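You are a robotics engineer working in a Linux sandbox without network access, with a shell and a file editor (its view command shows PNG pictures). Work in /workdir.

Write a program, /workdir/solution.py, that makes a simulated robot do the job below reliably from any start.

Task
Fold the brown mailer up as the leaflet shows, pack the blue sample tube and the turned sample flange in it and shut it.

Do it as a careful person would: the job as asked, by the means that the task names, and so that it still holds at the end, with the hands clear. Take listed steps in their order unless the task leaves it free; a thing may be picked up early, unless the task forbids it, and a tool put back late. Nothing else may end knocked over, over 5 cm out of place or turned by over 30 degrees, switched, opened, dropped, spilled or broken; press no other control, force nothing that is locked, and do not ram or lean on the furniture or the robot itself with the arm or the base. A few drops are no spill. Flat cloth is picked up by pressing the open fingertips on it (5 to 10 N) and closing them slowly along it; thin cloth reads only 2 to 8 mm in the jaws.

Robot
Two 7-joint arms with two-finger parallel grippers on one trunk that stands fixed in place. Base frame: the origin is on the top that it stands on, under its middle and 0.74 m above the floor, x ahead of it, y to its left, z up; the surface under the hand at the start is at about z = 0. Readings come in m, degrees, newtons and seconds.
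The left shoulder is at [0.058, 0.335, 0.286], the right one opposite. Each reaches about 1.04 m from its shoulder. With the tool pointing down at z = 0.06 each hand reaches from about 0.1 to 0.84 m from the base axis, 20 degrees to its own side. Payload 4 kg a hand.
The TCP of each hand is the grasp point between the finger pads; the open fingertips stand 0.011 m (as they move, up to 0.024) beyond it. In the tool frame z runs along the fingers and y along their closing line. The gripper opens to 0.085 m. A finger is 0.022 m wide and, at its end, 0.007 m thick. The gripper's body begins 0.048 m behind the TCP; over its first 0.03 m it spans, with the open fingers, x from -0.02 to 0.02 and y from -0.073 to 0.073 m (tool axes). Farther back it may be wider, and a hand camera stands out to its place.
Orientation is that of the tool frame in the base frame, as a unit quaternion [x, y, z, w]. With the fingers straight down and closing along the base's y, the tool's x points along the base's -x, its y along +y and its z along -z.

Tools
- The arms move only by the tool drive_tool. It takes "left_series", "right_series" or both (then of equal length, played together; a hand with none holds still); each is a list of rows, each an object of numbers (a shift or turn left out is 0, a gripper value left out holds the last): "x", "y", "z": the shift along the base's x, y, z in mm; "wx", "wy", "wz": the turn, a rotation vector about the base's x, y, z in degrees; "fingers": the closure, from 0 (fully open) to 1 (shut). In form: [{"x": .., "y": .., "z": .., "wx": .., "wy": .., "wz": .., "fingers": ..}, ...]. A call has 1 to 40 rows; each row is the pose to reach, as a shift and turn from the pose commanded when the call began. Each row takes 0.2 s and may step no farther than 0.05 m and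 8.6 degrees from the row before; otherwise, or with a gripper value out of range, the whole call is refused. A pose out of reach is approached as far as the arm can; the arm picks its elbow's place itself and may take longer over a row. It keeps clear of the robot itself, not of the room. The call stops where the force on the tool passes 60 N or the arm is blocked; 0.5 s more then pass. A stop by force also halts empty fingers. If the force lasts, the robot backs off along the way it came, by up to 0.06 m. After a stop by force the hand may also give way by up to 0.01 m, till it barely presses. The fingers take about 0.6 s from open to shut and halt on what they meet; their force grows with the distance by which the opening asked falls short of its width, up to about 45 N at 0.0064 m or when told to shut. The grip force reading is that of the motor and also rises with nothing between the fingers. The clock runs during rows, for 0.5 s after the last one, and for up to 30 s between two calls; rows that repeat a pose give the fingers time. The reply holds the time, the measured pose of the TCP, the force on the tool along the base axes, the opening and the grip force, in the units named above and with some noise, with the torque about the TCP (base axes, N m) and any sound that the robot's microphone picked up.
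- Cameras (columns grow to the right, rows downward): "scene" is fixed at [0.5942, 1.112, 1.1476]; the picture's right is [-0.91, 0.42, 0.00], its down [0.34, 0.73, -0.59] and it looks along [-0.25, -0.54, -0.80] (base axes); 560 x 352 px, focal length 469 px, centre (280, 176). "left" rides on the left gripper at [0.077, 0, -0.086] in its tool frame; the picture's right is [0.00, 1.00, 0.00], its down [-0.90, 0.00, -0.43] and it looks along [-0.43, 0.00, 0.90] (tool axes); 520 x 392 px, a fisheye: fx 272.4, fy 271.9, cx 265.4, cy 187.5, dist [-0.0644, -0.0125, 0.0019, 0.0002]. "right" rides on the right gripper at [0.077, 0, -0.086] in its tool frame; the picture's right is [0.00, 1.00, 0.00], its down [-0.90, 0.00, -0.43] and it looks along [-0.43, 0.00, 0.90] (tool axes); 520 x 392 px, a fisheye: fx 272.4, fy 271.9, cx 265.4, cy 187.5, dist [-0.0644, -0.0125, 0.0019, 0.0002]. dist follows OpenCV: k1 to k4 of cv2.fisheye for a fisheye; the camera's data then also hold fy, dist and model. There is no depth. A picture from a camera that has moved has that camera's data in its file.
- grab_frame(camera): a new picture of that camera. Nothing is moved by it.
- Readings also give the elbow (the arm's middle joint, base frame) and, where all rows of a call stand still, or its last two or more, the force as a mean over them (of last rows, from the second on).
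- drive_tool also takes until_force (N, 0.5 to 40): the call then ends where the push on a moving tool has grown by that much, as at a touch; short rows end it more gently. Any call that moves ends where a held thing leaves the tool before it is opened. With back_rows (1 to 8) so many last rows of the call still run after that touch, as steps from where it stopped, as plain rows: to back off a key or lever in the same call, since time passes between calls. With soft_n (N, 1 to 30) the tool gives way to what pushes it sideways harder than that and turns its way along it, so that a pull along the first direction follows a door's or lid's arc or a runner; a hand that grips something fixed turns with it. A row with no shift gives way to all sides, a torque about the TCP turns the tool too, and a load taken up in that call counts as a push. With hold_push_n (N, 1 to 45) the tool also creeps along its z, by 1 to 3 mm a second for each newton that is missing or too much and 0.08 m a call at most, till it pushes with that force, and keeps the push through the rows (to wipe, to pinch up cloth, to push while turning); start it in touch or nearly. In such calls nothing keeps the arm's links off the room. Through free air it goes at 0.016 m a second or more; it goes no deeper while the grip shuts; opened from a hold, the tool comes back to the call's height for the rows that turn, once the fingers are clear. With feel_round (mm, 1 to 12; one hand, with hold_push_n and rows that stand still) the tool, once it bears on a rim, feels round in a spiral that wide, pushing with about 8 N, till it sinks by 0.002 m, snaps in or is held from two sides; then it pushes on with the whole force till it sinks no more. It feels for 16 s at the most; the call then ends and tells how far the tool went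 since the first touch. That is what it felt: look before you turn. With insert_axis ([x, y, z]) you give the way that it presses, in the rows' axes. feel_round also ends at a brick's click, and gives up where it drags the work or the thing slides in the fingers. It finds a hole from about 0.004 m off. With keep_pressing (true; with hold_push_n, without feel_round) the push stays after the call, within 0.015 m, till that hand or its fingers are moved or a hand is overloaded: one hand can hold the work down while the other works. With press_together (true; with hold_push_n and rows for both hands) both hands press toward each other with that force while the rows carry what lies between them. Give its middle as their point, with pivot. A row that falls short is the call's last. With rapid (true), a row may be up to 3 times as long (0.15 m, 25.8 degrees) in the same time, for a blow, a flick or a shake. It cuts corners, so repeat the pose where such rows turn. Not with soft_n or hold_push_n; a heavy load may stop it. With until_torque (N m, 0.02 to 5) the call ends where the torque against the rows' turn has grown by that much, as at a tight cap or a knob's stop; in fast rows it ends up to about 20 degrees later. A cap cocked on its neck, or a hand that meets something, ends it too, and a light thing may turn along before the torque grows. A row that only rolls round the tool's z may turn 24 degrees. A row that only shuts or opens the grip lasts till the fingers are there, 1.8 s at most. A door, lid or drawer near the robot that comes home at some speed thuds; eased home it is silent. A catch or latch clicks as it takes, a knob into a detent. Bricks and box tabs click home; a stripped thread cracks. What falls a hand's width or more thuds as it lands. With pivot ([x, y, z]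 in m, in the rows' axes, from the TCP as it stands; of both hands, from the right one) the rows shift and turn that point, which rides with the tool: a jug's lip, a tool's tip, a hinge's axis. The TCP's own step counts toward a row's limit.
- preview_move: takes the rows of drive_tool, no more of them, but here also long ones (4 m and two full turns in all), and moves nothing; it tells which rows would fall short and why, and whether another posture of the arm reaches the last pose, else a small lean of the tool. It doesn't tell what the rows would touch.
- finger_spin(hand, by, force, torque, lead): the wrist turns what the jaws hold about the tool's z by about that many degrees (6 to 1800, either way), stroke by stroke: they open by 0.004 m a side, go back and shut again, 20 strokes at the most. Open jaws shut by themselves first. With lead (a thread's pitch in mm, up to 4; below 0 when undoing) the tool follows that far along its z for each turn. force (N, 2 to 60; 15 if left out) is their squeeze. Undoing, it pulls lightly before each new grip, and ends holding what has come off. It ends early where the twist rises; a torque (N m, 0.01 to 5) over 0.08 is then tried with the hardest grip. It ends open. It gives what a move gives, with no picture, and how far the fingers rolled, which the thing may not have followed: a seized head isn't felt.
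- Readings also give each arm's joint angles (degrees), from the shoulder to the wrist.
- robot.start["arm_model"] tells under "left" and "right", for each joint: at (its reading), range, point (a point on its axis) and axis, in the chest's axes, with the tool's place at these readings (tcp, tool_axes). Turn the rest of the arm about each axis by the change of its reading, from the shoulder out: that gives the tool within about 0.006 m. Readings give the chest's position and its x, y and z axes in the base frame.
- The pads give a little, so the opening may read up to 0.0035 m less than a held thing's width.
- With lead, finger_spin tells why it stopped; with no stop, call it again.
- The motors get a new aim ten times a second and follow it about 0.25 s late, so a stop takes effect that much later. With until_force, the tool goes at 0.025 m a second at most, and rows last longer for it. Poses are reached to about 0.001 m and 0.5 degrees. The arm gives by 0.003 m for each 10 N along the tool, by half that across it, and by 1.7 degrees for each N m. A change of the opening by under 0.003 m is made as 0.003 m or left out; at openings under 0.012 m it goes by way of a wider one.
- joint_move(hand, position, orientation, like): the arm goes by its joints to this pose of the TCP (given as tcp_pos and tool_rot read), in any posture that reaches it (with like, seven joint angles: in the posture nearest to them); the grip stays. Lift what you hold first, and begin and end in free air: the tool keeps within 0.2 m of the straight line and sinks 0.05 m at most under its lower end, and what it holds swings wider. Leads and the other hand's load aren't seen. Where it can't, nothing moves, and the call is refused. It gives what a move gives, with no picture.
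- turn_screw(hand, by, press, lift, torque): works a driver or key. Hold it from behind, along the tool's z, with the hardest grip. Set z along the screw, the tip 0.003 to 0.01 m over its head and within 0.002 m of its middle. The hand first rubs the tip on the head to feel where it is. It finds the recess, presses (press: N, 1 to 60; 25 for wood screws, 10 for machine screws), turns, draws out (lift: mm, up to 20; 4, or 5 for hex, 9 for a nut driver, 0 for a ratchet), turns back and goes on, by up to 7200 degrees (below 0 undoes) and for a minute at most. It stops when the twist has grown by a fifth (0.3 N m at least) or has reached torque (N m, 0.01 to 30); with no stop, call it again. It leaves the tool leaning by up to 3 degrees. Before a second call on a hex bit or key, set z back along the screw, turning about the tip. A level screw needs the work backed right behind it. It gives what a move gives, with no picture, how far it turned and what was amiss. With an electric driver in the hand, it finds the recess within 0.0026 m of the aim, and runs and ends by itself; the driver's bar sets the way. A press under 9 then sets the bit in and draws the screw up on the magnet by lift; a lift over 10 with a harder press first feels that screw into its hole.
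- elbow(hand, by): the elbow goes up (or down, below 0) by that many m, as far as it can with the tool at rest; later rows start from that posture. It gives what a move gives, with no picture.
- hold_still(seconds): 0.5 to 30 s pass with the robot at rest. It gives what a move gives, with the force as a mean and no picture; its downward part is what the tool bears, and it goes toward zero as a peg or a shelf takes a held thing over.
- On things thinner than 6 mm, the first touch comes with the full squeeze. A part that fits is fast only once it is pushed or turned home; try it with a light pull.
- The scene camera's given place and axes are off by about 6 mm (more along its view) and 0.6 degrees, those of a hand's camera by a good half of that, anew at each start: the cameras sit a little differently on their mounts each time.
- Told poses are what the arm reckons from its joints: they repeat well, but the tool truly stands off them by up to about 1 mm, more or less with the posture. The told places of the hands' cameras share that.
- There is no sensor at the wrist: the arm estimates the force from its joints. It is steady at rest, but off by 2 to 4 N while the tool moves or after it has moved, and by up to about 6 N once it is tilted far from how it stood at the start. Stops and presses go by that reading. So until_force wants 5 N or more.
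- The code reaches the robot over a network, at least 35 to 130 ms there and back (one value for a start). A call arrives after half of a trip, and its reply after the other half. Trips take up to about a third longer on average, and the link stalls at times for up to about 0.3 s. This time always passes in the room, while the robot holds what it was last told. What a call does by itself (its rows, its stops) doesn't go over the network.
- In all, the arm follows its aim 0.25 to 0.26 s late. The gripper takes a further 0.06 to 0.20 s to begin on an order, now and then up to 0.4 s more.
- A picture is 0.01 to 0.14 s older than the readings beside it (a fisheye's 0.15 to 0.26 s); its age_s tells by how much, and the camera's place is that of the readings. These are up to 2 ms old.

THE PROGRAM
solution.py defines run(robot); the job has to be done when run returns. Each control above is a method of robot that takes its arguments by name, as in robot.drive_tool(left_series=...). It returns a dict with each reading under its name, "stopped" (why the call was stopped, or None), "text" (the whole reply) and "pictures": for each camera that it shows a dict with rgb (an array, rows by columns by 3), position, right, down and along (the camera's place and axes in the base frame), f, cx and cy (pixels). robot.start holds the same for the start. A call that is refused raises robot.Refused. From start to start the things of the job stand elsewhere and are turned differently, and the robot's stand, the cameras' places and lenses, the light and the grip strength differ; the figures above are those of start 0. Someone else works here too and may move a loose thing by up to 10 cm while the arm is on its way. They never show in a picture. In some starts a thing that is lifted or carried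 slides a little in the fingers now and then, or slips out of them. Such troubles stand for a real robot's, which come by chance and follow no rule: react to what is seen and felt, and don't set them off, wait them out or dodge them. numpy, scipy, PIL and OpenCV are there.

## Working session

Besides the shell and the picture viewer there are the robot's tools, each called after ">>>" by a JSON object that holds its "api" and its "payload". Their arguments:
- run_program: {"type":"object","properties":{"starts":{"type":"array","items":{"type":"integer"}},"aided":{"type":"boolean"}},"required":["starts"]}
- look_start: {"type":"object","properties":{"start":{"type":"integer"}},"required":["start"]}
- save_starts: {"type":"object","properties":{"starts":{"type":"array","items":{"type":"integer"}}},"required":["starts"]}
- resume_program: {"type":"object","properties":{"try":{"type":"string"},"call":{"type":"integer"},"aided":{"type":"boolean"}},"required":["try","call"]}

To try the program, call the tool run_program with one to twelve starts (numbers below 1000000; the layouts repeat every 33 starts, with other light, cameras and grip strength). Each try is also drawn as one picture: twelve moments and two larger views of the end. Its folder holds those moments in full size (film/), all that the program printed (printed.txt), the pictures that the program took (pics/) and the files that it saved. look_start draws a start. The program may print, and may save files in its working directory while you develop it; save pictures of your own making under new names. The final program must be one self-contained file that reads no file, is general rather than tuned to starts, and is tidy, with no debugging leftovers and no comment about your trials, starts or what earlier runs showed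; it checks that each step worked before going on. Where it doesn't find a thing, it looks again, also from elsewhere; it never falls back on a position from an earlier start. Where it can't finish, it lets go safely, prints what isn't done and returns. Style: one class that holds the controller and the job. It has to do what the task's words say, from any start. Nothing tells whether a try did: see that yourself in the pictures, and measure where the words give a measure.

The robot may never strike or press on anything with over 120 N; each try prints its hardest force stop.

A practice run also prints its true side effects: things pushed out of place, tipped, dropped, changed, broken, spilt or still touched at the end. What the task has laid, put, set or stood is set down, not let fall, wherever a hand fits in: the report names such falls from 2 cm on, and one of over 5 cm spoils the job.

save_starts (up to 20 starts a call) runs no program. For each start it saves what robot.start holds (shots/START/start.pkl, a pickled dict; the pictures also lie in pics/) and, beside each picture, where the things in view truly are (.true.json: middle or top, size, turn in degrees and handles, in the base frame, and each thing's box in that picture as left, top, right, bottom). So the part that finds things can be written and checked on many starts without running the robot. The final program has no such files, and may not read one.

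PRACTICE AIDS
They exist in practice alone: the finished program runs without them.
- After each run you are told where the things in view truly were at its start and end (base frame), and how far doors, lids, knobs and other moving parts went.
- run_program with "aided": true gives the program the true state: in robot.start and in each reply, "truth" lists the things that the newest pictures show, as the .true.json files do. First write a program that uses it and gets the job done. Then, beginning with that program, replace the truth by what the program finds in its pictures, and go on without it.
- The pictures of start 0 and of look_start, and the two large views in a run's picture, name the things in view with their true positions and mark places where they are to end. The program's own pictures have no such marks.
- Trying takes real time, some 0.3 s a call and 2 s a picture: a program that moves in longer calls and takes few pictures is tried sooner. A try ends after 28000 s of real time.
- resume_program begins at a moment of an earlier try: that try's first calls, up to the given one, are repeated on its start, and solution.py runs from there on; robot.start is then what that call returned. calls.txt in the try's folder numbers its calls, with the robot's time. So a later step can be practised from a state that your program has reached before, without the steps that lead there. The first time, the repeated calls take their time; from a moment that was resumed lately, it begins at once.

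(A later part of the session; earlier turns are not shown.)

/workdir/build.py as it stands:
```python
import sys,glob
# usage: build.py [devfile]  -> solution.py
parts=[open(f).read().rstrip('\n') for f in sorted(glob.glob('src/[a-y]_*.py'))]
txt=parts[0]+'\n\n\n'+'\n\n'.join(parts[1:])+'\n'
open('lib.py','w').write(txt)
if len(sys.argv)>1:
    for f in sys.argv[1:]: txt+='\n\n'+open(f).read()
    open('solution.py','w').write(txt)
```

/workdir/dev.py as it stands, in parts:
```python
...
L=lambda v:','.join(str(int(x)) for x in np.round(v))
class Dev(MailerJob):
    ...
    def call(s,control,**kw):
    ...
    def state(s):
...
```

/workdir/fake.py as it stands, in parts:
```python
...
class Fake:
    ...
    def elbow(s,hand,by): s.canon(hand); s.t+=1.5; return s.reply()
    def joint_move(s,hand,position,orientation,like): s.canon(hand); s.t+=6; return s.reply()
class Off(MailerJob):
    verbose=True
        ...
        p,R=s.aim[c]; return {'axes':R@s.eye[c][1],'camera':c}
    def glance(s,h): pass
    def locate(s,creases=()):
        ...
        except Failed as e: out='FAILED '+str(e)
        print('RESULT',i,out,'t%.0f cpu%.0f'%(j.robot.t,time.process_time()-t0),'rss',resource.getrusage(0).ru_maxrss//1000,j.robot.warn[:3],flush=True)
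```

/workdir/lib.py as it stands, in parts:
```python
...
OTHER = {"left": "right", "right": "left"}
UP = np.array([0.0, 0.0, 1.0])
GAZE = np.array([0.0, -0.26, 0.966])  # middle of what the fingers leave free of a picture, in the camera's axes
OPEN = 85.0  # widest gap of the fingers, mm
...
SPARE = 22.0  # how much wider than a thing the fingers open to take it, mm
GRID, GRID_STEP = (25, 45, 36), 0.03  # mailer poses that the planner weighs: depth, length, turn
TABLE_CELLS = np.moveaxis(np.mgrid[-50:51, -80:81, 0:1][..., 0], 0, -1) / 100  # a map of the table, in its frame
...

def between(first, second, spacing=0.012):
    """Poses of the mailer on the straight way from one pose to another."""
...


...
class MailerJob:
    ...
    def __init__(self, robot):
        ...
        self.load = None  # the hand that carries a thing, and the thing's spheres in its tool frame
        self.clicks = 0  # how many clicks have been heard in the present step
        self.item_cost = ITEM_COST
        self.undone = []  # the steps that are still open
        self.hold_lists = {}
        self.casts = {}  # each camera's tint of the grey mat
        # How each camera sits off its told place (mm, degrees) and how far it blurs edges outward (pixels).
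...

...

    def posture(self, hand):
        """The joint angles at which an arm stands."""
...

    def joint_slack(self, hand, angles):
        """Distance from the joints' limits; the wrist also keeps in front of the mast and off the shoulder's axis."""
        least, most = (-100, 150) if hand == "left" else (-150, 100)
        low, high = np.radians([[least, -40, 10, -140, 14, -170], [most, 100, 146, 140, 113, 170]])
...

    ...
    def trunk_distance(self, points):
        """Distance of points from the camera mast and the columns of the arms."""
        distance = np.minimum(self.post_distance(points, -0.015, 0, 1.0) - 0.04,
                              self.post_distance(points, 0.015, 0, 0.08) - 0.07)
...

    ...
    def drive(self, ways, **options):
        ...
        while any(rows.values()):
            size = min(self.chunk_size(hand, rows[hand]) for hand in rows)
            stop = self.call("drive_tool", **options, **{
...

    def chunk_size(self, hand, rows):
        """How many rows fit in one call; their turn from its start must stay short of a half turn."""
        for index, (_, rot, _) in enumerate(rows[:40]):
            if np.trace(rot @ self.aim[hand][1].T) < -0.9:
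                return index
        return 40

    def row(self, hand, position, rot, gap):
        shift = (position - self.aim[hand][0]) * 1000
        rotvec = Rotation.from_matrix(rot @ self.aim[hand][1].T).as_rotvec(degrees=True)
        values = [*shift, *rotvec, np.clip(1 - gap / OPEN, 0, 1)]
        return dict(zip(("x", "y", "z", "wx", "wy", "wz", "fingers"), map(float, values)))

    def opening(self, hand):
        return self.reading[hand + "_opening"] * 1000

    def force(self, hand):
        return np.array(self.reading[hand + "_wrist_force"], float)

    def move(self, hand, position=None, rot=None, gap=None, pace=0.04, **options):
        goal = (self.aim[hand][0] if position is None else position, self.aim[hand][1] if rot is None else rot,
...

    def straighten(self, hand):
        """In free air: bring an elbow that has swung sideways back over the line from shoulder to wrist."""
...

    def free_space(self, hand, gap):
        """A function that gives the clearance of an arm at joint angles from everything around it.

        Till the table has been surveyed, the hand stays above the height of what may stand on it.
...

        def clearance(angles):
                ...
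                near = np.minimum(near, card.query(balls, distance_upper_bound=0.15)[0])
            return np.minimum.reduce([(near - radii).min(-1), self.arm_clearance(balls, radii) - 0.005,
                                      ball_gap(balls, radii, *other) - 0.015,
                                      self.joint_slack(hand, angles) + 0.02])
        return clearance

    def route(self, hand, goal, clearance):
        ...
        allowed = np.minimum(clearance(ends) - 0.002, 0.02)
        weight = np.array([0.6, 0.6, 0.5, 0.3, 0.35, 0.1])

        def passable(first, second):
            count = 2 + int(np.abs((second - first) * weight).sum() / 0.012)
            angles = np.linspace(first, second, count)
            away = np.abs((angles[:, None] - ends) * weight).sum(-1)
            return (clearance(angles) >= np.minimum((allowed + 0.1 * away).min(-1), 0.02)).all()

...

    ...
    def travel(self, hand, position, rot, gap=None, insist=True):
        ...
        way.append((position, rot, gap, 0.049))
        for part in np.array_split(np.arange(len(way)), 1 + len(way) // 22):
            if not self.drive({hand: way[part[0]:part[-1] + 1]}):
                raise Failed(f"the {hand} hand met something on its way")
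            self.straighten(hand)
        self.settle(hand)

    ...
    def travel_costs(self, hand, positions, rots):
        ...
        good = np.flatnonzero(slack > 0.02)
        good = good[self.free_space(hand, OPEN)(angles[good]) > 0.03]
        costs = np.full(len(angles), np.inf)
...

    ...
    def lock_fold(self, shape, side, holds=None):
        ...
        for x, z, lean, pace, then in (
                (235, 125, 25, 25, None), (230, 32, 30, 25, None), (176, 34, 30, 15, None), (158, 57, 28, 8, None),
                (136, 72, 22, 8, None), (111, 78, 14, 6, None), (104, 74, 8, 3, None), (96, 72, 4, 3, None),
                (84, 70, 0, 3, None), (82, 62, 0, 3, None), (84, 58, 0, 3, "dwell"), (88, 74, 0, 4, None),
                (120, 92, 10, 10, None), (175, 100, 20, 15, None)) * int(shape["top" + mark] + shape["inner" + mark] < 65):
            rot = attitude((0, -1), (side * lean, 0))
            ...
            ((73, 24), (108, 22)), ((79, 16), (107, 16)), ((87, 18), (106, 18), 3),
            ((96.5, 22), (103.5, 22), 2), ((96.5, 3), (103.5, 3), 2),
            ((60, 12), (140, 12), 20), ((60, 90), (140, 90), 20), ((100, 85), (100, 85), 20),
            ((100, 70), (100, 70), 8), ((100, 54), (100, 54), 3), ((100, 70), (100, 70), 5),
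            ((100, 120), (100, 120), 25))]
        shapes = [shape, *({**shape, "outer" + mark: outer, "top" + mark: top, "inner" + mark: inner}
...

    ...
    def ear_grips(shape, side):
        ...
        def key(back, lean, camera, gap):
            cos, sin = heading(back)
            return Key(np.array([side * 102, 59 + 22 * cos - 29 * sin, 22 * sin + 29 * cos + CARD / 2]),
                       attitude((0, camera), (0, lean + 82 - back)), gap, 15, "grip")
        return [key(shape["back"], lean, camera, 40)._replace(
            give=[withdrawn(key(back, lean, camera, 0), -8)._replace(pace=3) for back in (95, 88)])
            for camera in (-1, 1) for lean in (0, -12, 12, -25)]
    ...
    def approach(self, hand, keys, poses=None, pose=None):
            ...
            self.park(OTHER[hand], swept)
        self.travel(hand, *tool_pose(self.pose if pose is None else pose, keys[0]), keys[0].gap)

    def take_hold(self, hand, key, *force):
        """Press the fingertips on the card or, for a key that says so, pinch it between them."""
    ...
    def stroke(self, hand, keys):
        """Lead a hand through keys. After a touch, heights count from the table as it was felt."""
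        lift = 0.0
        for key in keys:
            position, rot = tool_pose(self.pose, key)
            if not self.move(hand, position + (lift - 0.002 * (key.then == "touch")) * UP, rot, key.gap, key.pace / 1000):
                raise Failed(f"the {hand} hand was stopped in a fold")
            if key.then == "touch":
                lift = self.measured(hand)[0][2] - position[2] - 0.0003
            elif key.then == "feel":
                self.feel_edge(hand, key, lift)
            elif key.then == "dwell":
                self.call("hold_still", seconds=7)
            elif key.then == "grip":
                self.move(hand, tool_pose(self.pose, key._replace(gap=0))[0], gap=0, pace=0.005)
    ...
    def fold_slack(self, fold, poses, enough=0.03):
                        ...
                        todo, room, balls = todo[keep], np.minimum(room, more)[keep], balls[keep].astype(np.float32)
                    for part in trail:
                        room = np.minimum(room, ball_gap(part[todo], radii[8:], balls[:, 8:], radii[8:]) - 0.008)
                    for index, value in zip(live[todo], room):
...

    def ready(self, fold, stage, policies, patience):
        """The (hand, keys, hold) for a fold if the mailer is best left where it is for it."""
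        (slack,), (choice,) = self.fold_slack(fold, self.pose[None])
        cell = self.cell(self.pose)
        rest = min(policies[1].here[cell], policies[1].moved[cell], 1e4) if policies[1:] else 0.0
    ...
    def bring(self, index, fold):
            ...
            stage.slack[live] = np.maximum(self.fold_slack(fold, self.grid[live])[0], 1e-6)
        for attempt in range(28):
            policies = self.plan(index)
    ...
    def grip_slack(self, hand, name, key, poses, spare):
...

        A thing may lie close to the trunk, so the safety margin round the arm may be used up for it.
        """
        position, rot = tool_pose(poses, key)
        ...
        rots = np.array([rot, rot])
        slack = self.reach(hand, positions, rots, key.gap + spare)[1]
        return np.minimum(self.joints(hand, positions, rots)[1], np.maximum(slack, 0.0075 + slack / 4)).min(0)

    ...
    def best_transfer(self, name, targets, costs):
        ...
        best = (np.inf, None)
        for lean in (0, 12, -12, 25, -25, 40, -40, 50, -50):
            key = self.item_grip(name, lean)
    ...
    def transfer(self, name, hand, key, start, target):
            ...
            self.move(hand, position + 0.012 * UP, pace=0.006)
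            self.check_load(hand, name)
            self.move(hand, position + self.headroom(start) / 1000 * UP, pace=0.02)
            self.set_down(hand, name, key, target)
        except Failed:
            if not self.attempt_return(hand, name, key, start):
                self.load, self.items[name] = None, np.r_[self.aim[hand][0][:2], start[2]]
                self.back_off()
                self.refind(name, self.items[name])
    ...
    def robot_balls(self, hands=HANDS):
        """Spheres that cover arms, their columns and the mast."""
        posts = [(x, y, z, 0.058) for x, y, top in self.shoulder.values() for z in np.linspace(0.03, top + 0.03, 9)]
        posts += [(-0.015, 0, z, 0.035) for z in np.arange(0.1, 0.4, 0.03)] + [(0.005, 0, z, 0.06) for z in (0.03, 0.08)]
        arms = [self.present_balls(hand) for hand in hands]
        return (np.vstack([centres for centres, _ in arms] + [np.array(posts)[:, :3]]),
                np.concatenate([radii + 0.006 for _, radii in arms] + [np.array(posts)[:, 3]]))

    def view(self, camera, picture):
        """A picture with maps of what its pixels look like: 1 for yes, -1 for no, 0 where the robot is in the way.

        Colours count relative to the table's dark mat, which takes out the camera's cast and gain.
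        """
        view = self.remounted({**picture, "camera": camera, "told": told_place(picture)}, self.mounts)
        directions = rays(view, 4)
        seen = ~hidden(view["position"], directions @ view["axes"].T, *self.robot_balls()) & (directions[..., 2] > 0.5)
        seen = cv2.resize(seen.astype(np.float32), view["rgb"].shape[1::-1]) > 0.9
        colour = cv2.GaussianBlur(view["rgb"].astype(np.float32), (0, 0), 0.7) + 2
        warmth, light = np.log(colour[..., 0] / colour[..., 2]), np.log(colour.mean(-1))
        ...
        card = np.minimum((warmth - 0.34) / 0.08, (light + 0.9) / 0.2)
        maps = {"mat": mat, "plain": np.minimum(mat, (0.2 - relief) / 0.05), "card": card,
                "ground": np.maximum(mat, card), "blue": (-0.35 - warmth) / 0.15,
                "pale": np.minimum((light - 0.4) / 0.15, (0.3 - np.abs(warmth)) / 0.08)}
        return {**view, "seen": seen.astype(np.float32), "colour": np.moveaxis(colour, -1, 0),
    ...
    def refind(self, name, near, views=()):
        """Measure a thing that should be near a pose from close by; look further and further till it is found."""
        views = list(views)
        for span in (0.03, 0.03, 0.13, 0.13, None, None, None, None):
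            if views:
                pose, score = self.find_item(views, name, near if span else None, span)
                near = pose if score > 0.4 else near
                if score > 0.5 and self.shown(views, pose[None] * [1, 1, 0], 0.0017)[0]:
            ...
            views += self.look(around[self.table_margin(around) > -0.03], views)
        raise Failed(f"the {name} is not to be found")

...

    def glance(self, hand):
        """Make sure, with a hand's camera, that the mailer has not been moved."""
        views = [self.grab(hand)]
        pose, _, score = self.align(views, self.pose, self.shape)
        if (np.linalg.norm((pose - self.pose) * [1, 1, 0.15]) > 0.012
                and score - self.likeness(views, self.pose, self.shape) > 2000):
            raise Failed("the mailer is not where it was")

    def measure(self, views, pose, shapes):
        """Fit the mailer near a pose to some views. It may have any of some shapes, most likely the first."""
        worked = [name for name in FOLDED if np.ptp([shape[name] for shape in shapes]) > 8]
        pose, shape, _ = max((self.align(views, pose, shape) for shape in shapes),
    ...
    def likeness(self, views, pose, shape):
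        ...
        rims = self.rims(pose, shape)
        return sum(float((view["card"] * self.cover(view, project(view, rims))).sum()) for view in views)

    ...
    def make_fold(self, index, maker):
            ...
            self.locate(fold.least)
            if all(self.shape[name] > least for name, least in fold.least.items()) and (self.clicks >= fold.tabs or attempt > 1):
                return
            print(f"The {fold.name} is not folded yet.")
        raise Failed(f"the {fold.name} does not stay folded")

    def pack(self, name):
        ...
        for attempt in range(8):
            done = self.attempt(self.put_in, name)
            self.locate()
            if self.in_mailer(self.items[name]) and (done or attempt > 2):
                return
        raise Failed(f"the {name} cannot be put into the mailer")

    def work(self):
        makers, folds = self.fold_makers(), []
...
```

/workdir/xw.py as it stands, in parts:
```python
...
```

```bash
cd /workdir; cp -r src src_065; cat > ed1.py <<'E'
from sub import *
A,B,C,D,E_,F,G,H,I,J=[f'src/{n}.py' for n in 'a_head b_arm c_fold d_do e_plan f_items g_see h_find i_fit j_job'.split()]
sub(A,'UP = np.array([0.0, 0.0, 1.0])\n','''JOINT_SIGNS = {"left": np.array([-1, 1, 1, 1, 1, 1, 1]), "right": np.array([1, 1, -1, 1, -1, 1, -1])}
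UP = np.array([0.0, 0.0, 1.0])
''')
sub(B,'''        self.item_cost = ITEM_COST
''','''        self.item_cost = ITEM_COST
        self.shunned = []  # poses of the mailer at which the present fold has failed
        self.alarm = None  # the pose that the last glance doubted
''')
cut(B,'    def posture(self, hand):','    def joint_slack(','''    def all_joints(self, hand):
        """The seven joint angles of an arm as they read. The third, which the model leaves at zero, swings the elbow."""
        return np.radians(self.reading[hand + "_joint angles"]) * JOINT_SIGNS[hand]

    def posture(self, hand):
        """The six joint angles of the model for where a hand is."""
        angles, roll = self.joints(hand, *self.aim[hand])[0], self.all_joints(hand)[6]
        return np.r_[angles[:5], roll + wrap(angles[5] - roll)]

    def swings(self, hand, positions, rots):
        """Seven joint angles and the elbow at each pose of a way that the robot follows with the least joint motion."""
        (upper, fore, tool), angles, postures, elbows = self.links[hand], self.all_joints(hand), [], []
        for position, goal in zip(positions, rots * [-1, -1, 1]):
            for _ in range(2):
                rot, points, axes = np.eye(3), [self.shoulder[hand]], []
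                for index, length in enumerate((0, 0, upper, 0, fore, 0, tool)):
                    axes.append(rot[:, 2 - index % 2])
                    rot = rot @ (spin(angles[index], 2, 0) if index % 2 else spin(angles[index]))
                    points.append(points[-1] + length * rot[:, 2])
                jacobian = np.hstack([np.cross(axes, points[-1] - points[:-1]), axes]).T
                miss = np.r_[position - points[-1], Rotation.from_matrix(goal @ rot.T).as_rotvec()]
                angles = angles + np.linalg.lstsq(jacobian, miss, rcond=1e-3)[0]
            postures.append(angles)
            elbows.append(points[3])
        return np.array(postures), np.array(elbows)

''')
sub(B,'(-100, 150) if hand == "left" else (-150, 100)','(-112, 150) if hand == "left" else (-150, 112)')
sub(B,'size = min(self.chunk_size(hand, rows[hand]) for hand in rows)','size = min(self.chunk_size(hand, rows[hand][:40]) for hand in rows)')
cut(B,'    def chunk_size(','    def row(','''    def chunk_size(self, hand, rows):
        """How many rows go in one call: they turn less than half round and do not swing the elbow astray."""
        positions, rots = np.array([row[0] for row in rows]), np.array([row[1] for row in rows])
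        astray = self.astray(hand, positions, rots) & self.can_straighten(hand)
        if astray.any() and self.straighten(hand):
            astray = self.astray(hand, positions, rots)
        stop = astray | ((rots * self.aim[hand][1]).sum((1, 2)) < -0.9)
        return max(1, stop.argmax()) if stop.any() else len(rows)

    def astray(self, hand, positions, rots):
        """At which poses of a way the elbow will have swung far, or near something, or the joints to a limit."""
        angles, elbows = self.swings(hand, positions, rots)
        swing = np.linalg.norm(elbows - self.forward(hand, self.joints(hand, positions, rots)[0])[2], axis=1)
        balls, radii = self.arm_balls(hand, positions, rots, elbows, 0)
        limbs = balls[:, -LIMB_BALLS:], radii[-LIMB_BALLS:]
        room = np.minimum(self.arm_clearance(*limbs), ball_gap(*limbs, *self.present_balls(OTHER[hand])))
        limits = (angles[:, 5] < 0.12) | (np.abs(angles[:, 3:]) > np.radians([144, 170, 115, 172])).any(-1)
        return (swing > 0.14) | (swing > 0.025) & ((room < 0.025) | limits)

''')
cut(B,'    def straighten(','    def free_space(','''    def can_straighten(self, hand):
        """Not while the hand bears on something, nor low down with the wrist bent the wrong way."""
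        position = self.aim[hand][0]
        return (hand != self.holder and np.linalg.norm(self.measured(hand)[0] - position) < 0.004
                and (self.all_joints(hand)[5] > 0 or position[2] > 0.28))

    def straighten(self, hand):
        """Bring an elbow that has swung sideways back over the line from shoulder to wrist; False if it is left.

        Small steps keep the tool in its place.
        """
        (position, rot), present, wanted = self.aim[hand], self.all_joints(hand), self.posture(hand)
        swing = np.linalg.norm(self.forward(hand, wanted)[2] - self.reading[hand + "_elbow"])
        if not self.can_straighten(hand) or swing < 0.015 and abs(present[2]) < 0.8 and present[5] > 0:
            return False
        wanted = np.insert(wanted, 2, 0)
        steps = 1 + int(np.abs(wanted - present).max() / (0.45 if position[2] < 0.28 else 1.0)) * (present[5] > 0)
        for angles in np.linspace(present, wanted, 1 + steps)[1:]:
            try:
                self.call("joint_move", hand=hand, position=position.tolist(),
                          orientation=Rotation.from_matrix(rot).as_quat().tolist(),
                          like=np.degrees(angles * JOINT_SIGNS[hand]).tolist())
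            except Failed:
                self.call("elbow", hand=hand, by=0.3)
                break
            if self.reading["stopped"]:
                self.aim = {hand: self.measured(hand) for hand in HANDS}
                raise Failed(f"the {hand} arm met something")
        return True

''')
sub(B,'''        """A function that gives the clearance of an arm at joint angles from everything around it.
''','''        """A function that gives an arm's clearance at joint angles from the work, the room, the other arm and its limits.
''')
sub(B,'''            return np.minimum.reduce([(near - radii).min(-1), self.arm_clearance(balls, radii) - 0.005,
                                      ball_gap(balls, radii, *other) - 0.015,
                                      self.joint_slack(hand, angles) + 0.02])''','''            return np.column_stack([(near - radii).min(-1), self.arm_clearance(balls, radii) - 0.005,
                                    ball_gap(balls, radii, *other) - 0.015, self.joint_slack(hand, angles) + 0.02])''')
sub(B,'''        weight = np.array([0.6, 0.6, 0.5, 0.3, 0.35, 0.1])
''','''        weight = np.array([0.6, 0.6, 0.5, 0.3, 0.35, 0.1])
        if allowed[1, 2] < -0.02:
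            return None
''')
sub(B,'np.minimum((allowed + 0.1 * away).min(-1), 0.02)','np.minimum((allowed + 0.1 * away[..., None]).min(1), 0.02)')
sub(B,'''        for part in np.array_split(np.arange(len(way)), 1 + len(way) // 22):
            if not self.drive({hand: way[part[0]:part[-1] + 1]}):
                raise Failed(f"the {hand} hand met something on its way")
            self.straighten(hand)
''','''        if not self.drive({hand: way}):
            raise Failed(f"the {hand} hand met something on its way")
''')
sub(B,'(angles[good]) > 0.03]','(angles[good]).min(-1) > 0.03]')
sub(A,'GRID, GRID_STEP','LIMB_BALLS = 7  # how many of the spheres that cover an arm lie on the forearm and the upper arm\nGRID, GRID_STEP')
sub(D,'keys[0]), keys[0].gap)\n','keys[0]), keys[0].gap)\n        self.straighten(hand)\n')
# lock
sub(D,'''        for key in keys:
            position, rot = tool_pose(self.pose, key)
''','''        for key in keys:
            if key.then == "again" and self.clicks > 1:
                continue
            if key.then == "bear":
                key = withdrawn(key, -0.2 * self.reading[hand + "_finger_force"])._replace(pace=key.pace)
            position, rot = tool_pose(self.pose, key)
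''')
sub(D,'''        """Lead a hand through keys. After a touch, heights count from the table as it was felt."""''',
'''        """Lead a hand through keys. After a touch, heights count from the table as it was felt.

        A key may be wanted only till the tabs have clicked, or bear down as hard as the pinch can hold.
        """''')
sub(D,'''            elif key.then == "dwell":
                self.call("hold_still", seconds=7)
''','''            elif key.then in ("press", "dwell"):
                for _ in range(3):
                    if key.then == "press" and self.force(hand)[2] < 18:
                        self.move(hand, self.aim[hand][0] - 0.003 * UP)
                self.call("hold_still", seconds=7)
''')
sub(C,'''                (235, 125, 25, 25, None), (230, 32, 30, 25, None), (176, 34, 30, 15, None), (158, 57, 28, 8, None),
                (136, 72, 22, 8, None), (111, 78, 14, 6, None), (104, 74, 8, 3, None), (96, 72, 4, 3, None),
                (84, 70, 0, 3, None), (82, 62, 0, 3, None), (84, 58, 0, 3, "dwell"), (88, 74, 0, 4, None),
                (120, 92, 10, 10, None), (175, 100, 20, 15, None)) * int(shape["top" + mark] + shape["inner" + mark] < 65):''',
'''                (235, 125, 25, 25, None), (230, 32, 30, 25, None), (176, 30, 30, 15, None), (150, 40, 28, 8, None),
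                (128, 52, 22, 8, None), (111, 60, 14, 6, None), (104, 74, 8, 3, None), (96, 72, 4, 3, None),
                (84, 70, 0, 3, None), (82, 62, 0, 3, None), (84, 58, 0, 3, "press"), (88, 74, 0, 4, None),
                (120, 92, 10, 10, None), (175, 100, 20, 15, None)):''')
sub(C,'''            ((96.5, 22), (103.5, 22), 2), ((96.5, 3), (103.5, 3), 2),
''','''            ((96.5, 22), (103.5, 22), 2), ((96.5, 3), (103.5, 3), 2),
            *(((100 - half, z), (100 + half, z), 2, "again") for squeeze in (2, 0)
              for half, z in ((7.5, 9), (7.5, 22), (squeeze, 22), (squeeze, 3))),
''')
sub(C,'((100, 54), (100, 54), 3),','((100, 56), (100, 56), 3, "press"),')
sub(C,'59 + 22 * cos - 29 * sin, 22 * sin + 29 * cos + CARD / 2','59 + 22 * cos - 20 * sin, 22 * sin + 20 * cos + CARD / 2')
sub(C,'give=[withdrawn(key(back, lean, camera, 0), -8)._replace(pace=3) for back in (95, 88)])','give=[key(back, lean, camera, 0)._replace(pace=3, then="bear") for back in (96, 90.5)])')
# planner
sub(E_,'''                    for part in trail:
                        room = np.minimum(room, ball_gap(part[todo], radii[8:], balls[:, 8:], radii[8:]) - 0.008)''','''                    radii[-LIMB_BALLS:] += 0.012
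                    for part in trail:
                        room = np.minimum(room, ball_gap(part[todo], radii[8:], balls[:, 8:], radii[8:]) - 0.008)''')
sub(E_,'''        (slack,), (choice,) = self.fold_slack(fold, self.pose[None])
''','''        slack, (choice,) = self.fold_slack(fold, self.pose[None])
        slack, = self.after_failures(self.pose[None], slack)
''')
sub(E_,'''    def ready(self''','''    def after_failures(self, poses, slack):
        """The slack at some poses, cut down near those at which the present fold has failed twice."""
        for pose in self.shunned[1:]:
            near = (np.linalg.norm(poses[:, :2] - pose[:2], axis=1) < 0.05) & (np.abs(wrap(poses[:, 2] - pose[2])) < 0.25)
            slack = np.where(near, np.minimum(slack, 0.0035), slack)
        return slack

    def ready(self''')
sub(E_,'''        for attempt in range(28):''','''        stage.slack[:] = self.after_failures(self.grid, stage.slack)
        for attempt in range(28):''')
sub(J,'''        self.clicks = 0
        for attempt in range(5):''','''        self.clicks = 0
        for attempt in range(7):''')
sub(J,'''(self.clicks >= fold.tabs or attempt > 1):
                return
''','''(self.clicks >= fold.tabs or attempt > 1):
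                self.shunned = []
                return
            self.shunned.append(self.pose)
''')
sub(J,'''            done = self.attempt(self.put_in, name)
            self.locate()
''','''            done = self.attempt(self.put_in, name)
            before, inside = self.pose, [item for item, pose in self.items.items() if self.in_mailer(pose)]
            self.locate()
            for item in inside * int(apart(self.pose, before) > 0.005):
                place = np.r_[local(before, self.items[item] * [1, 1, 0])[:2], self.items[item][2] - before[2]]
                self.refind(item, composed(self.pose, place))
''')
sub(A,'def between(','''def apart(first, second):
    """Roughly how far the mailer's parts are moved from one pose to another."""
    return np.linalg.norm(np.r_[first[:2] - second[:2], 0.15 * wrap(first[2] - second[2])])


def between(''')
# items
sub(F,'''        self.check_load(hand, name)
        self.move(hand, position + 0.012 * UP, pace=0.015)
''','''        self.check_load(hand, name)
        if self.in_mailer(target):
            self.glance(hand)
        if not self.move(hand, position + 0.012 * UP, pace=0.015, until_force=GUARD):
            self.move(hand, position + self.headroom(target) / 1000 * UP, pace=0.015)
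            raise Failed(f"the {name} lands on something")
''')
sub(F,'''        A thing may lie close to the trunk, so the safety margin round the arm may be used up for it.
''','''        A thing may lie close to the trunk, so the safety margin round the hand may be used up for it.
''')
sub(F,'''        slack = self.reach(hand, positions, rots, key.gap + spare)[1]
        return np.minimum(self.joints(hand, positions, rots)[1], np.maximum(slack, 0.0075 + slack / 4)).min(0)''',
'''        _, slack, balls, radii = self.reach(hand, positions, rots, key.gap + spare)
        shoulder = ball_gap(balls[..., 8:, :], radii[8:], self.shoulder[OTHER[hand]][None], np.array([0.07]))
        return np.minimum.reduce([self.joints(hand, positions, rots)[1], shoulder,
                                  np.maximum(slack, 0.0075 + slack / 4)]).min(0)''')
sub(F,'(0, 12, -12, 25, -25, 40, -40, 50, -50)','(0, 8, -8, 16, -16, 25, -25, 33, -33, 42, -42, 50, -50)')
sub(H,'''        """Measure a thing that should be near a pose from close by; look further and further till it is found."""
        views = list(views)
''','''        """Measure a thing that should be near a pose from close by; look further and further till it is found.

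        One that has been laid into the mailer and shows nowhere else is hidden in there.
        """
        views, laid = list(views), near
''')
sub(H,'''        raise Failed(f"the {name} is not to be found")''','''        if name not in self.items or not self.in_mailer(laid):
            raise Failed(f"the {name} is not to be found")
        self.items[name] = laid''')
cut(H,'    def glance(','    def measure(','''    def glance(self, hand):
        """Make sure, with a hand's camera, that the mailer has not been moved. A doubt that a closer look
        has cleared is not raised again."""
        views = [self.grab(hand)]
        pose, _, score = self.align(views, self.pose, self.shape)
        if (apart(pose, self.pose) > 0.012 and score - self.likeness(views, self.pose, self.shape) > 2000
                and (self.alarm is None or apart(self.alarm, self.pose) > 0.008)):
            self.alarm = self.pose
            raise Failed("the mailer is not where it was")

''')
sub(G,'''        arms = [self.present_balls(hand) for hand in hands]
''','''        arms = [self.present_balls(hand) for hand in hands]
        if self.load is not None:
            position, rot = self.measured(self.load[0])
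            arms.append((position + self.load[1] @ rot.T, self.load[2]))
''')
sub(G,'"""Spheres that cover arms, their columns and the mast."""','"""Spheres that cover arms, their load, their columns and the mast."""')
sub(G,'''        seen = ~hidden(view["position"], directions @ view["axes"].T, *self.robot_balls()) & (directions[..., 2] > 0.5)
        seen = cv2.resize(seen.astype(np.float32), view["rgb"].shape[1::-1]) > 0.9
''','''        sights = directions @ view["axes"].T
        seen = ~hidden(view["position"], sights, *self.robot_balls()) & (directions[..., 2] > 0.5)
        behind = view["position"] + sights * view["position"][2] / np.maximum(-sights[..., 2:], 1e-3)
        over_mat = seen if self.table is None else self.table_margin(behind) > 0.02
        seen, over_mat = (cv2.resize(part.astype(np.float32), view["rgb"].shape[1::-1]) > 0.9 for part in (seen, over_mat))
''')
sub(G,'''"plain": np.minimum(mat, (0.2 - relief) / 0.05), "card": card,
''','''"plain": np.minimum(mat, (0.2 - relief) / 0.05), "card": card,
                "mailer": np.where(over_mat, card, np.minimum(card, 0.2)),
''')
sub(G,'''        Colours count relative to the table's dark mat, which takes out the camera's cast and gain.
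''','''        Colours count relative to the table's dark mat, which takes out the camera's cast and gain.
        Beyond the mat, the brown of the card says little, since the floor may have it too.
''')
sub(I,'(view["card"] * self.cover(view','(view["mailer"] * self.cover(view')
sub(B,'''        distance = np.minimum(self.post_distance(points, -0.015''','''        distance = np.minimum(self.post_distance(points, -0.015''')
E
cat sub.py; python ed1.py && python build.py dev.py xr.py xw.py && sed -i "s/    def glance(s,h): pass/    def glance(s,h): pass\n    def has_moved(s,*a): return False/" fake.py && python - <<'E'
s=open('/workdir/fake.py').read()
s=s.replace("    def joint_move(s,hand,position,orientation,like): s.canon(hand); s.t+=6; return s.reply()","""    def joint_move(s,hand,position,orientation,like):
        q=np.radians(like); s.t+=0.7+np.degrees(np.abs(q-s.q[hand]).max())/18; s.q[hand]=q; s.ik(hand,*s.cmd[hand],6); s.njm=getattr(s,'njm',0)+1; return s.reply()""")
s=s.replace("j.robot.warn[:3]","'jm',j.robot.njm,j.robot.warn[:3]")
open('/workdir/fake.py','w').write(s)
E
export OMP_NUM_THREADS=1; (python fake.py 13 > /tmp/f13.txt 2>&1 &) ; python t24.py 23 10; sleep 45; cut -c1-130 /tmp/f13.txt
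```

```text
def sub(f,a,b,n=1):
    t=open(f).read(); assert t.count(a)>=1,(f,a); open(f,'w').write(t.replace(a,b) if n==0 else t.replace(a,b,n))
def cut(f,a,b,new):
    t=open(f).read(); i=t.index(a); k=t.index(b,i) if b else len(t); open(f,'w').write(t[:i]+new+t[k:])
23 26 []
10 45 [(118, 7, 610, 16081, 23882)]
===== 13
t2 c29 set tube left [-0.276 -0.    -0.961] [0.29  0.605 0.   ]  318,350,0 -21
t23 c34 rub right [150.  27.   3.] [0.138 0.114 0.367]
t39 c40 push right [204. -65.   0.] [0.13  0.163 0.739]
t56 c45 push right [204. -65.   0.] [0.115 0.189 0.99 ]
t67 c48 rub right [ 0. 45.  3.] [0.197 0.144 0.977]
t85 c50 rub right [ 0. 45.  3.] [0.218 0.119 0.978]
t97 c51 rub right [ 0. 45.  3.] [0.224 0.108 0.965]
t106 c52 front wall left slack 0.010
```

```bash
cd /workdir; sleep 60; cut -c1-130 /tmp/f13.txt | tail -n +9; cat > xh.py <<'E'
def run(robot):
    j=resume(robot,10)
    def bear(hand,key,force,brace=(0,0)):
        touch=tool_pose(j.pose,raised(key,0))[0]
        j.move(hand,touch+0.008*UP); f0=j.force(hand)
        j.move(hand,touch-0.004*UP,pace=0.005)
        print('touch',L(j.force(hand)-f0),L((j.measured(hand)[0]-touch)*1000))
        row=j.row(hand,*j.aim[hand],j.gap[hand])
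        for n in (10,15):
            r=j.call('drive_tool',**{hand+'_series':[row]*n},hold_push_n=force,keep_pressing=True)
            print('push',r['clock'],L((j.force(hand)-f0)@spin(j.pose[2])),L((j.measured(hand)[0]-touch)@spin(j.pose[2])*1000),r['stopped'],j.state())
            print([l for l in r['text'].splitlines() if not re.match(r'\w+( angles)?: ',l) and not l.startswith('chest')])
    j.bear_on=bear
    def let(key):
        hand,j.holder=j.holder,None
        j.move(hand,j.aim[hand][0]-0.06*j.aim[hand][1][:,2],pace=0.01); print('let go',L((j.measured(hand)[0]-j.aim[hand][0])*1000),j.reading['stopped'])
    j.let_go=let
    one(j,j.front_fold(j.shape))
E
python build.py dev.py xr.py xh.py
```

```text
t106 c52 front wall left slack 0.010
t153 c53 lead [ 0.35  -0.145  3.316]
t176 c54 handle right slack 0.022
t219 c55 back wall right slack 0.020
t289 c56 lead [ 0.29  -0.235  1.745]
t318 c56 front ear+ left slack 0.030
t367 c57 front ear- right slack 0.030
t416 c58 lead [ 0.41  -0.205  1.745]
t438 c59 back ear+ left slack 0.028
t479 c60 back ear- right slack 0.028
t520 c61 side wall- right slack 0.023
t576 c62 inner wall- right slack 0.028
t660 c62 lead [ 0.29  -0.145  1.396]
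t677 c63 side wall+ left slack 0.028
t736 c64 inner wall+ left slack 0.028
t826 c65 lead [ 0.26  -0.145 -1.571]
t859 c66 wing+ right slack 0.030
t902 c66 wing- left slack 0.030
t937 c68 lead [ 0.29  -0.145 -1.92 ]
t956 c68 tuck flap right slack 0.030
t1004 c69 set tube left [-0. -0. -1.] [ 0.28  -0.171 -2.531] in 28,0,0 -35
Trouble: no hand can take the flange to the mailer.
t1034 c77 BACK OFF
Trouble: no hand can take the flange to the mailer.
t1036 c85 BACK OFF
Trouble: no hand can take the flange to the mailer.
t1038 c92 BACK OFF
Trouble: no hand can take the flange to the mailer.
t1042 c102 BACK OFF
Trouble: no hand can take the flange to the mailer.
t1043 c109 BACK OFF
Trouble: no hand can take the flange to the mailer.
t1044 c118 BACK OFF
Trouble: no hand can take the flange to the mailer.
t1045 c128 BACK OFF
```

>>> {"api": "resume_program", "payload": {"try": "runs/065_start10", "call": 79, "aided": true}}

```text
start 10: the program ran to its end; ended at 177 s after 16 calls; force stops 0; side effects: none; picture: runs/067_start10/film.png
truly, at the start (base frame, m): brown mailer middle [0.31, 0.385, 0.002], turned -156.0 degrees; blue sample tube middle [0.544, 0.576, 0.01], turned -81.0 degrees; brown mailer inside top [0.311, 0.382, 0.003], turned -156.0 degrees; turned sample flange middle [0.223, 0.1, 0.009], turned 7.0 degrees; brown mailer left front ear middle [0.389, 0.518, 0.002], turned to -0.0 degrees (shut 90.0, open 0.0); brown mailer left wall top middle [0.465, 0.454, 0.002], turned to 0.0 degrees (shut 90.0, open 0.0); brown mailer left inner wall middle [0.496, 0.468, 0.002], turned to 0.0 degrees (shut 90.0, open 0.0); brown mailer left outer wall middle [0.433, 0.44, 0.002], turned to -0.0 degrees (shut 90.0, open 0.0); brown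 mailer tuck flap middle [0.417, 0.143, 0.002], turned to -0.0 degrees (shut 90.0, open 0.0); brown mailer right lid wing middle [0.277, 0.174, 0.002], turned to 0.0 degrees (shut 90.0, open 0.0); brown mailer left back ear middle [0.461, 0.355, 0.002], turned to 0.0 degrees (shut 90.0, open 0.0); brown mailer lid middle [0.382, 0.221, 0.002], turned to -0.0 degrees (shut 90.0, open 0.0); brown mailer front wall middle [0.273, 0.468, 0.002], turned to 0.0 degrees (shut 90.0, open 0.0); leaflet middle [0.638, 0.164, 0.133], turned -120.0 degrees; brown mailer right back ear middle [0.23, 0.253, 0.002], turned to 0.0 degrees (shut 90.0, open 0.0); brown mailer left lid wing middle [0.488, 0.268, 0.002], turned to 0.0 degrees (shut 90.0, open 0.0)
truly, at the end (base frame, m): brown mailer middle [0.328, 0.425, 0.002], turned -159.0 degrees; blue sample tube middle [0.719, 0.602, 0.01], turned 150.0 degrees; brown mailer inside top [0.329, 0.421, 0.003], turned -159.0 degrees; turned sample flange middle [0.223, 0.1, 0.009], turned 7.0 degrees; brown mailer back wall middle [0.36, 0.34, 0.002], turned to 0.0 degrees (shut 90.0, open 0.0); brown mailer right back ear middle [0.242, 0.296, 0.002], turned to 0.2 degrees (shut 90.0, open 0.0); brown mailer right outer wall middle [0.202, 0.376, 0.002], turned to -0.0 degrees (shut 90.0, open 0.0); brown mailer right wall top middle [0.169, 0.363, 0.002], turned to 0.0 degrees (shut 90.0, open 0.0); brown mailer lid middle [0.393, 0.257, 0.002], turned to -0.0 degrees (shut 90.0, open 0.0); brown mailer right lid wing middle [0.285, 0.215, 0.002], turned to 0.3 degrees (shut 90.0, open 0.0); brown mailer front wall middle [0.295, 0.509, 0.002], turned to -0.0 degrees (shut 90.0, open 0.0); brown mailer right front ear middle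 [0.178, 0.462, 0.002], turned to 0.0 degrees (shut 90.0, open 0.0); brown mailer right inner wall middle [0.137, 0.351, 0.002], turned to 0.0 degrees (shut 90.0, open 0.0); brown mailer left back ear middle [0.478, 0.387, 0.002], turned to 0.2 degrees (shut 90.0, open 0.0); brown mailer left outer wall middle [0.454, 0.473, 0.002], turned to -0.0 degrees (shut 90.0, open 0.0); brown mailer left lid wing middle [0.5, 0.298, 0.002], turned to 0.3 degrees (shut 90.0, open 0.0)
truly, parts that move: brown mailer left front ear turns from 90 (shut) to 0 (open) degrees: -0 at the start, -0 to -0 on the way, 0 at the end; brown mailer left wall top turns from 90 (shut) to 0 (open) degrees: 0 at the start, 0 to 0 on the way, 0 at the end; brown mailer left inner wall turns from 90 (shut) to 0 (open) degrees: 0 at the start, 0 to 0 on the way, 0 at the end; brown mailer left outer wall turns from 90 (shut) to 0 (open) degrees: -0 at the start, -0 to -0 on the way, -0 at the end; brown mailer tuck flap turns from 90 (shut) to 0 (open) degrees: -0 at the start, -0 to 0.2 on the way, 0.2 at the end; brown mailer right lid wing turns from 90 (shut) to 0 (open) degrees: 0 at the start, 0 to 0.3 on the way, 0.3 at the end; brown mailer left back ear turns from 90 (shut) to 0 (open) degrees: 0 at the start, 0 to 0.2 on the way, 0.2 at the end; brown mailer lid turns from 90 (shut) to 0 (open) degrees: -0 at the start, -0 to -0 on the way, -0 at the end
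front wall slack 0.011
[0.328 0.425 0.002 -159.0 t0] o-=-0 o+=-0 t+=0 i+=0
```

```bash
cd /workdir && ls && wc -l src/*.py && cat /tmp/f13.txt 2>/dev/null | tail -30; ls runs | tail -5
```

```text
base.py
build.py
cam.py
dev.py
dev_names.py
dev_off.py
draw.py
e.py
ed1.py
ev.py
fake.py
job.py
kin.py
lay.py
lg.sh
lib.py
mont.py
off.py
p1.py
p2.py
p3.py
p4.py
p5.py
p6.py
p7.py
p8.py
pics
prof
rec.py
runs
shots
sim.py
solution.py
src
src_065
start0
sub.py
t0.py
t1.py
t10.py
t11.py
t12.py
t13.py
t14.py
t15.py
t16.py
t17.py
t18.py
t19.py
t2.py
t20.py
t21.py
t22.py
t23.py
t24.py
t25.py
t26.py
t27.py
t3.py
t4.py
t5.py
t6.py
t7.py
t8.py
t9.py
tables.json
tbl.py
v
x.py
xh.py
xj.py
xr.py
xw.py
   316 src/a_head.py
   419 src/b_arm.py
   283 src/c_fold.py
   120 src/d_do.py
   386 src/e_plan.py
   163 src/f_items.py
   166 src/g_see.py
   116 src/h_find.py
   110 src/i_fit.py
    63 src/j_job.py
     2 src/z_run.py
  2144 total
t438 c59 back ear+ left slack 0.028
t479 c60 back ear- right slack 0.028
t520 c61 side wall- right slack 0.023
t576 c62 inner wall- right slack 0.028
t660 c62 lead [ 0.29  -0.145  1.396]
t677 c63 side wall+ left slack 0.028
t736 c64 inner wall+ left slack 0.028
t826 c65 lead [ 0.26  -0.145 -1.571]
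t859 c66 wing+ right slack 0.030
t902 c66 wing- left slack 0.030
t937 c68 lead [ 0.29  -0.145 -1.92 ]
t956 c68 tuck flap right slack 0.030
t1004 c69 set tube left [-0. -0. -1.] [ 0.28  -0.171 -2.531] in 28,0,0 -35
Trouble: no hand can take the flange to the mailer.
t1034 c77 BACK OFF
Trouble: no hand can take the flange to the mailer.
t1036 c85 BACK OFF
Trouble: no hand can take the flange to the mailer.
t1038 c92 BACK OFF
Trouble: no hand can take the flange to the mailer.
t1042 c102 BACK OFF
Trouble: no hand can take the flange to the mailer.
t1043 c109 BACK OFF
Trouble: no hand can take the flange to the mailer.
t1044 c118 BACK OFF
Trouble: no hand can take the flange to the mailer.
t1045 c128 BACK OFF
Trouble: no hand can take the flange to the mailer.
t1045 c136 BACK OFF
RESULT 13 FAILED the flange cannot be put into the mailer t1046 cpu136 rss 253 jm 59 []
065_start23
065_start28
065_start31
066_start0
067_start10
```

```bash
cd /workdir && cat runs/067_start10/steps.txt | tail -20; tail -40 runs/067_start10/log.txt | cut -c1-260; cat xh.py; cat xr.py
```

```text
1 t156 FRONT WALL left [ 0.328  0.425 -2.775] slack 0.011 k -30,-142,30 hold 25,15,3 45,77,-46 -22,-40,-89
12 t175 TROUBLE the mailer is not where it was None
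2 joint_move t157.6 [] stop=None
    [0.328 0.425 0.002 -159.0 t0] o+=-0 t+=0 i+=0
3 drive_tool t159.7 [('right_series', 7)] stop=None
    r tip 73,94,161 z-44,-23,-87 F0,-2,1 op44.0 ff0 q80,39,7,83,16,33,64
    [0.328 0.425 0.002 -159.0 t0] o+=-0 t+=0 i+=0
4 drive_tool t160.5 [('right_series', 1)] stop=None
    r tip 72,91,158 z-43,-23,-87 F-1,0,-2 op44.0 ff0 q81,39,9,82,13,32,58
    [0.328 0.425 0.002 -159.0 t0] o+=-0 t+=0 i+=0
5 joint_move t161.9 [] stop=None
    [0.328 0.425 0.002 -159.0 t0] o+=-0 t+=0 i+=0
6 drive_tool t163.9 [('right_series', 7)] stop=None
    r tip 63,75,138 z-38,-25,-89 F0,0,0 op44.0 ff0 q79,43,9,78,5,34,10
    [0.328 0.425 0.002 -159.0 t0] o+=-0 t+=0 i+=0
7 joint_move t165.3 [] stop=None
    [0.328 0.425 0.002 -159.0 t0] o+=-0 t+=0 i+=0
8 drive_tool t168.7 [('right_series', 14)] stop=None
    r tip 42,40,100 z-28,-33,-90 F1,1,0 op44.0 ff0 q79,51,17,69,-22,37,-78
    [0.328 0.425 0.002 -159.0 t0] o-=-0 o+=-0 t+=0 i+=0
9 joint_move t170.6 [] stop=None
    [0.328 0.425 0.002 -159.0 t0] o-=-0 o+=-0 t+=0 i+=0
10 drive_tool t173.2 [('right_series', 10)] stop=None
    r tip 25,15,77 z-22,-40,-89 F0,0,0 op44.0 ff0 q74,56,13,62,-28,38,-150
    [0.328 0.425 0.002 -159.0 t0] o-=-0 o+=-0 t+=0 i+=0
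11 joint_move t174.7 [] stop=None
    [0.328 0.425 0.002 -159.0 t0] o-=-0 o+=-0 t+=0 i+=0
13 drive_tool t176.7 [('right_series', 5)] stop=None
    r tip 41,45,143 z-22,-40,-89 F-1,1,-1 op44.0 ff0 q69,47,2,68,-13,39,-158
    [0.328 0.425 0.002 -159.0 t0] o-=-0 o+=-0 t+=0 i+=0
def run(robot):
    j=resume(robot,10)
    def bear(hand,key,force,brace=(0,0)):
        touch=tool_pose(j.pose,raised(key,0))[0]
        j.move(hand,touch+0.008*UP); f0=j.force(hand)
        j.move(hand,touch-0.004*UP,pace=0.005)
        print('touch',L(j.force(hand)-f0),L((j.measured(hand)[0]-touch)*1000))
        row=j.row(hand,*j.aim[hand],j.gap[hand])
        for n in (10,15):
            r=j.call('drive_tool',**{hand+'_series':[row]*n},hold_push_n=force,keep_pressing=True)
            print('push',r['clock'],L((j.force(hand)-f0)@spin(j.pose[2])),L((j.measured(hand)[0]-touch)@spin(j.pose[2])*1000),r['stopped'],j.state())
            print([l for l in r['text'].splitlines() if not re.match(r'\w+( angles)?: ',l) and not l.startswith('chest')])
    j.bear_on=bear
    def let(key):
        hand,j.holder=j.holder,None
        j.move(hand,j.aim[hand][0]-0.06*j.aim[hand][1][:,2],pace=0.01); print('let go',L((j.measured(hand)[0]-j.aim[hand][0])*1000),j.reading['stopped'])
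    j.let_go=let
    one(j,j.front_fold(j.shape))
import os,resource,traceback
def resume(robot,i,trace=True):
    j=Dev(robot); j.setup(i); j.trace=trace; return j
def one(j,fold):
    (slack,),(choice,)=j.fold_slack(fold,j.pose[None]); print(fold.name,'slack %.3f'%slack)
    j.attempt(j.perform,fold,*choice); j.snap(); j.sync(); j.shape.update(j.angles()); print(j.state())
def go(robot,i,first,last,trace=True):
    j=resume(robot,i,trace); makers=j.fold_makers(); folds=[]; flat=dict.fromkeys(FOLDED,0.)
    for m in makers: folds.append(m(folds[-1].shapes[-1] if folds else flat))
    j.chart(folds)
    try:
        for n in range(first,min(last,14)): j.make_fold(n,makers[n])
        if last>14:
            j.bring(14,j.lid_fold(j.shape))
            for name in ITEM_SIZES: j.pack(name)
            j.items={}; j.make_fold(14,j.lid_fold)
    except Failed as e: j.log('GAVE UP',e)
    j.snap(); j.log('END',j.state())
```

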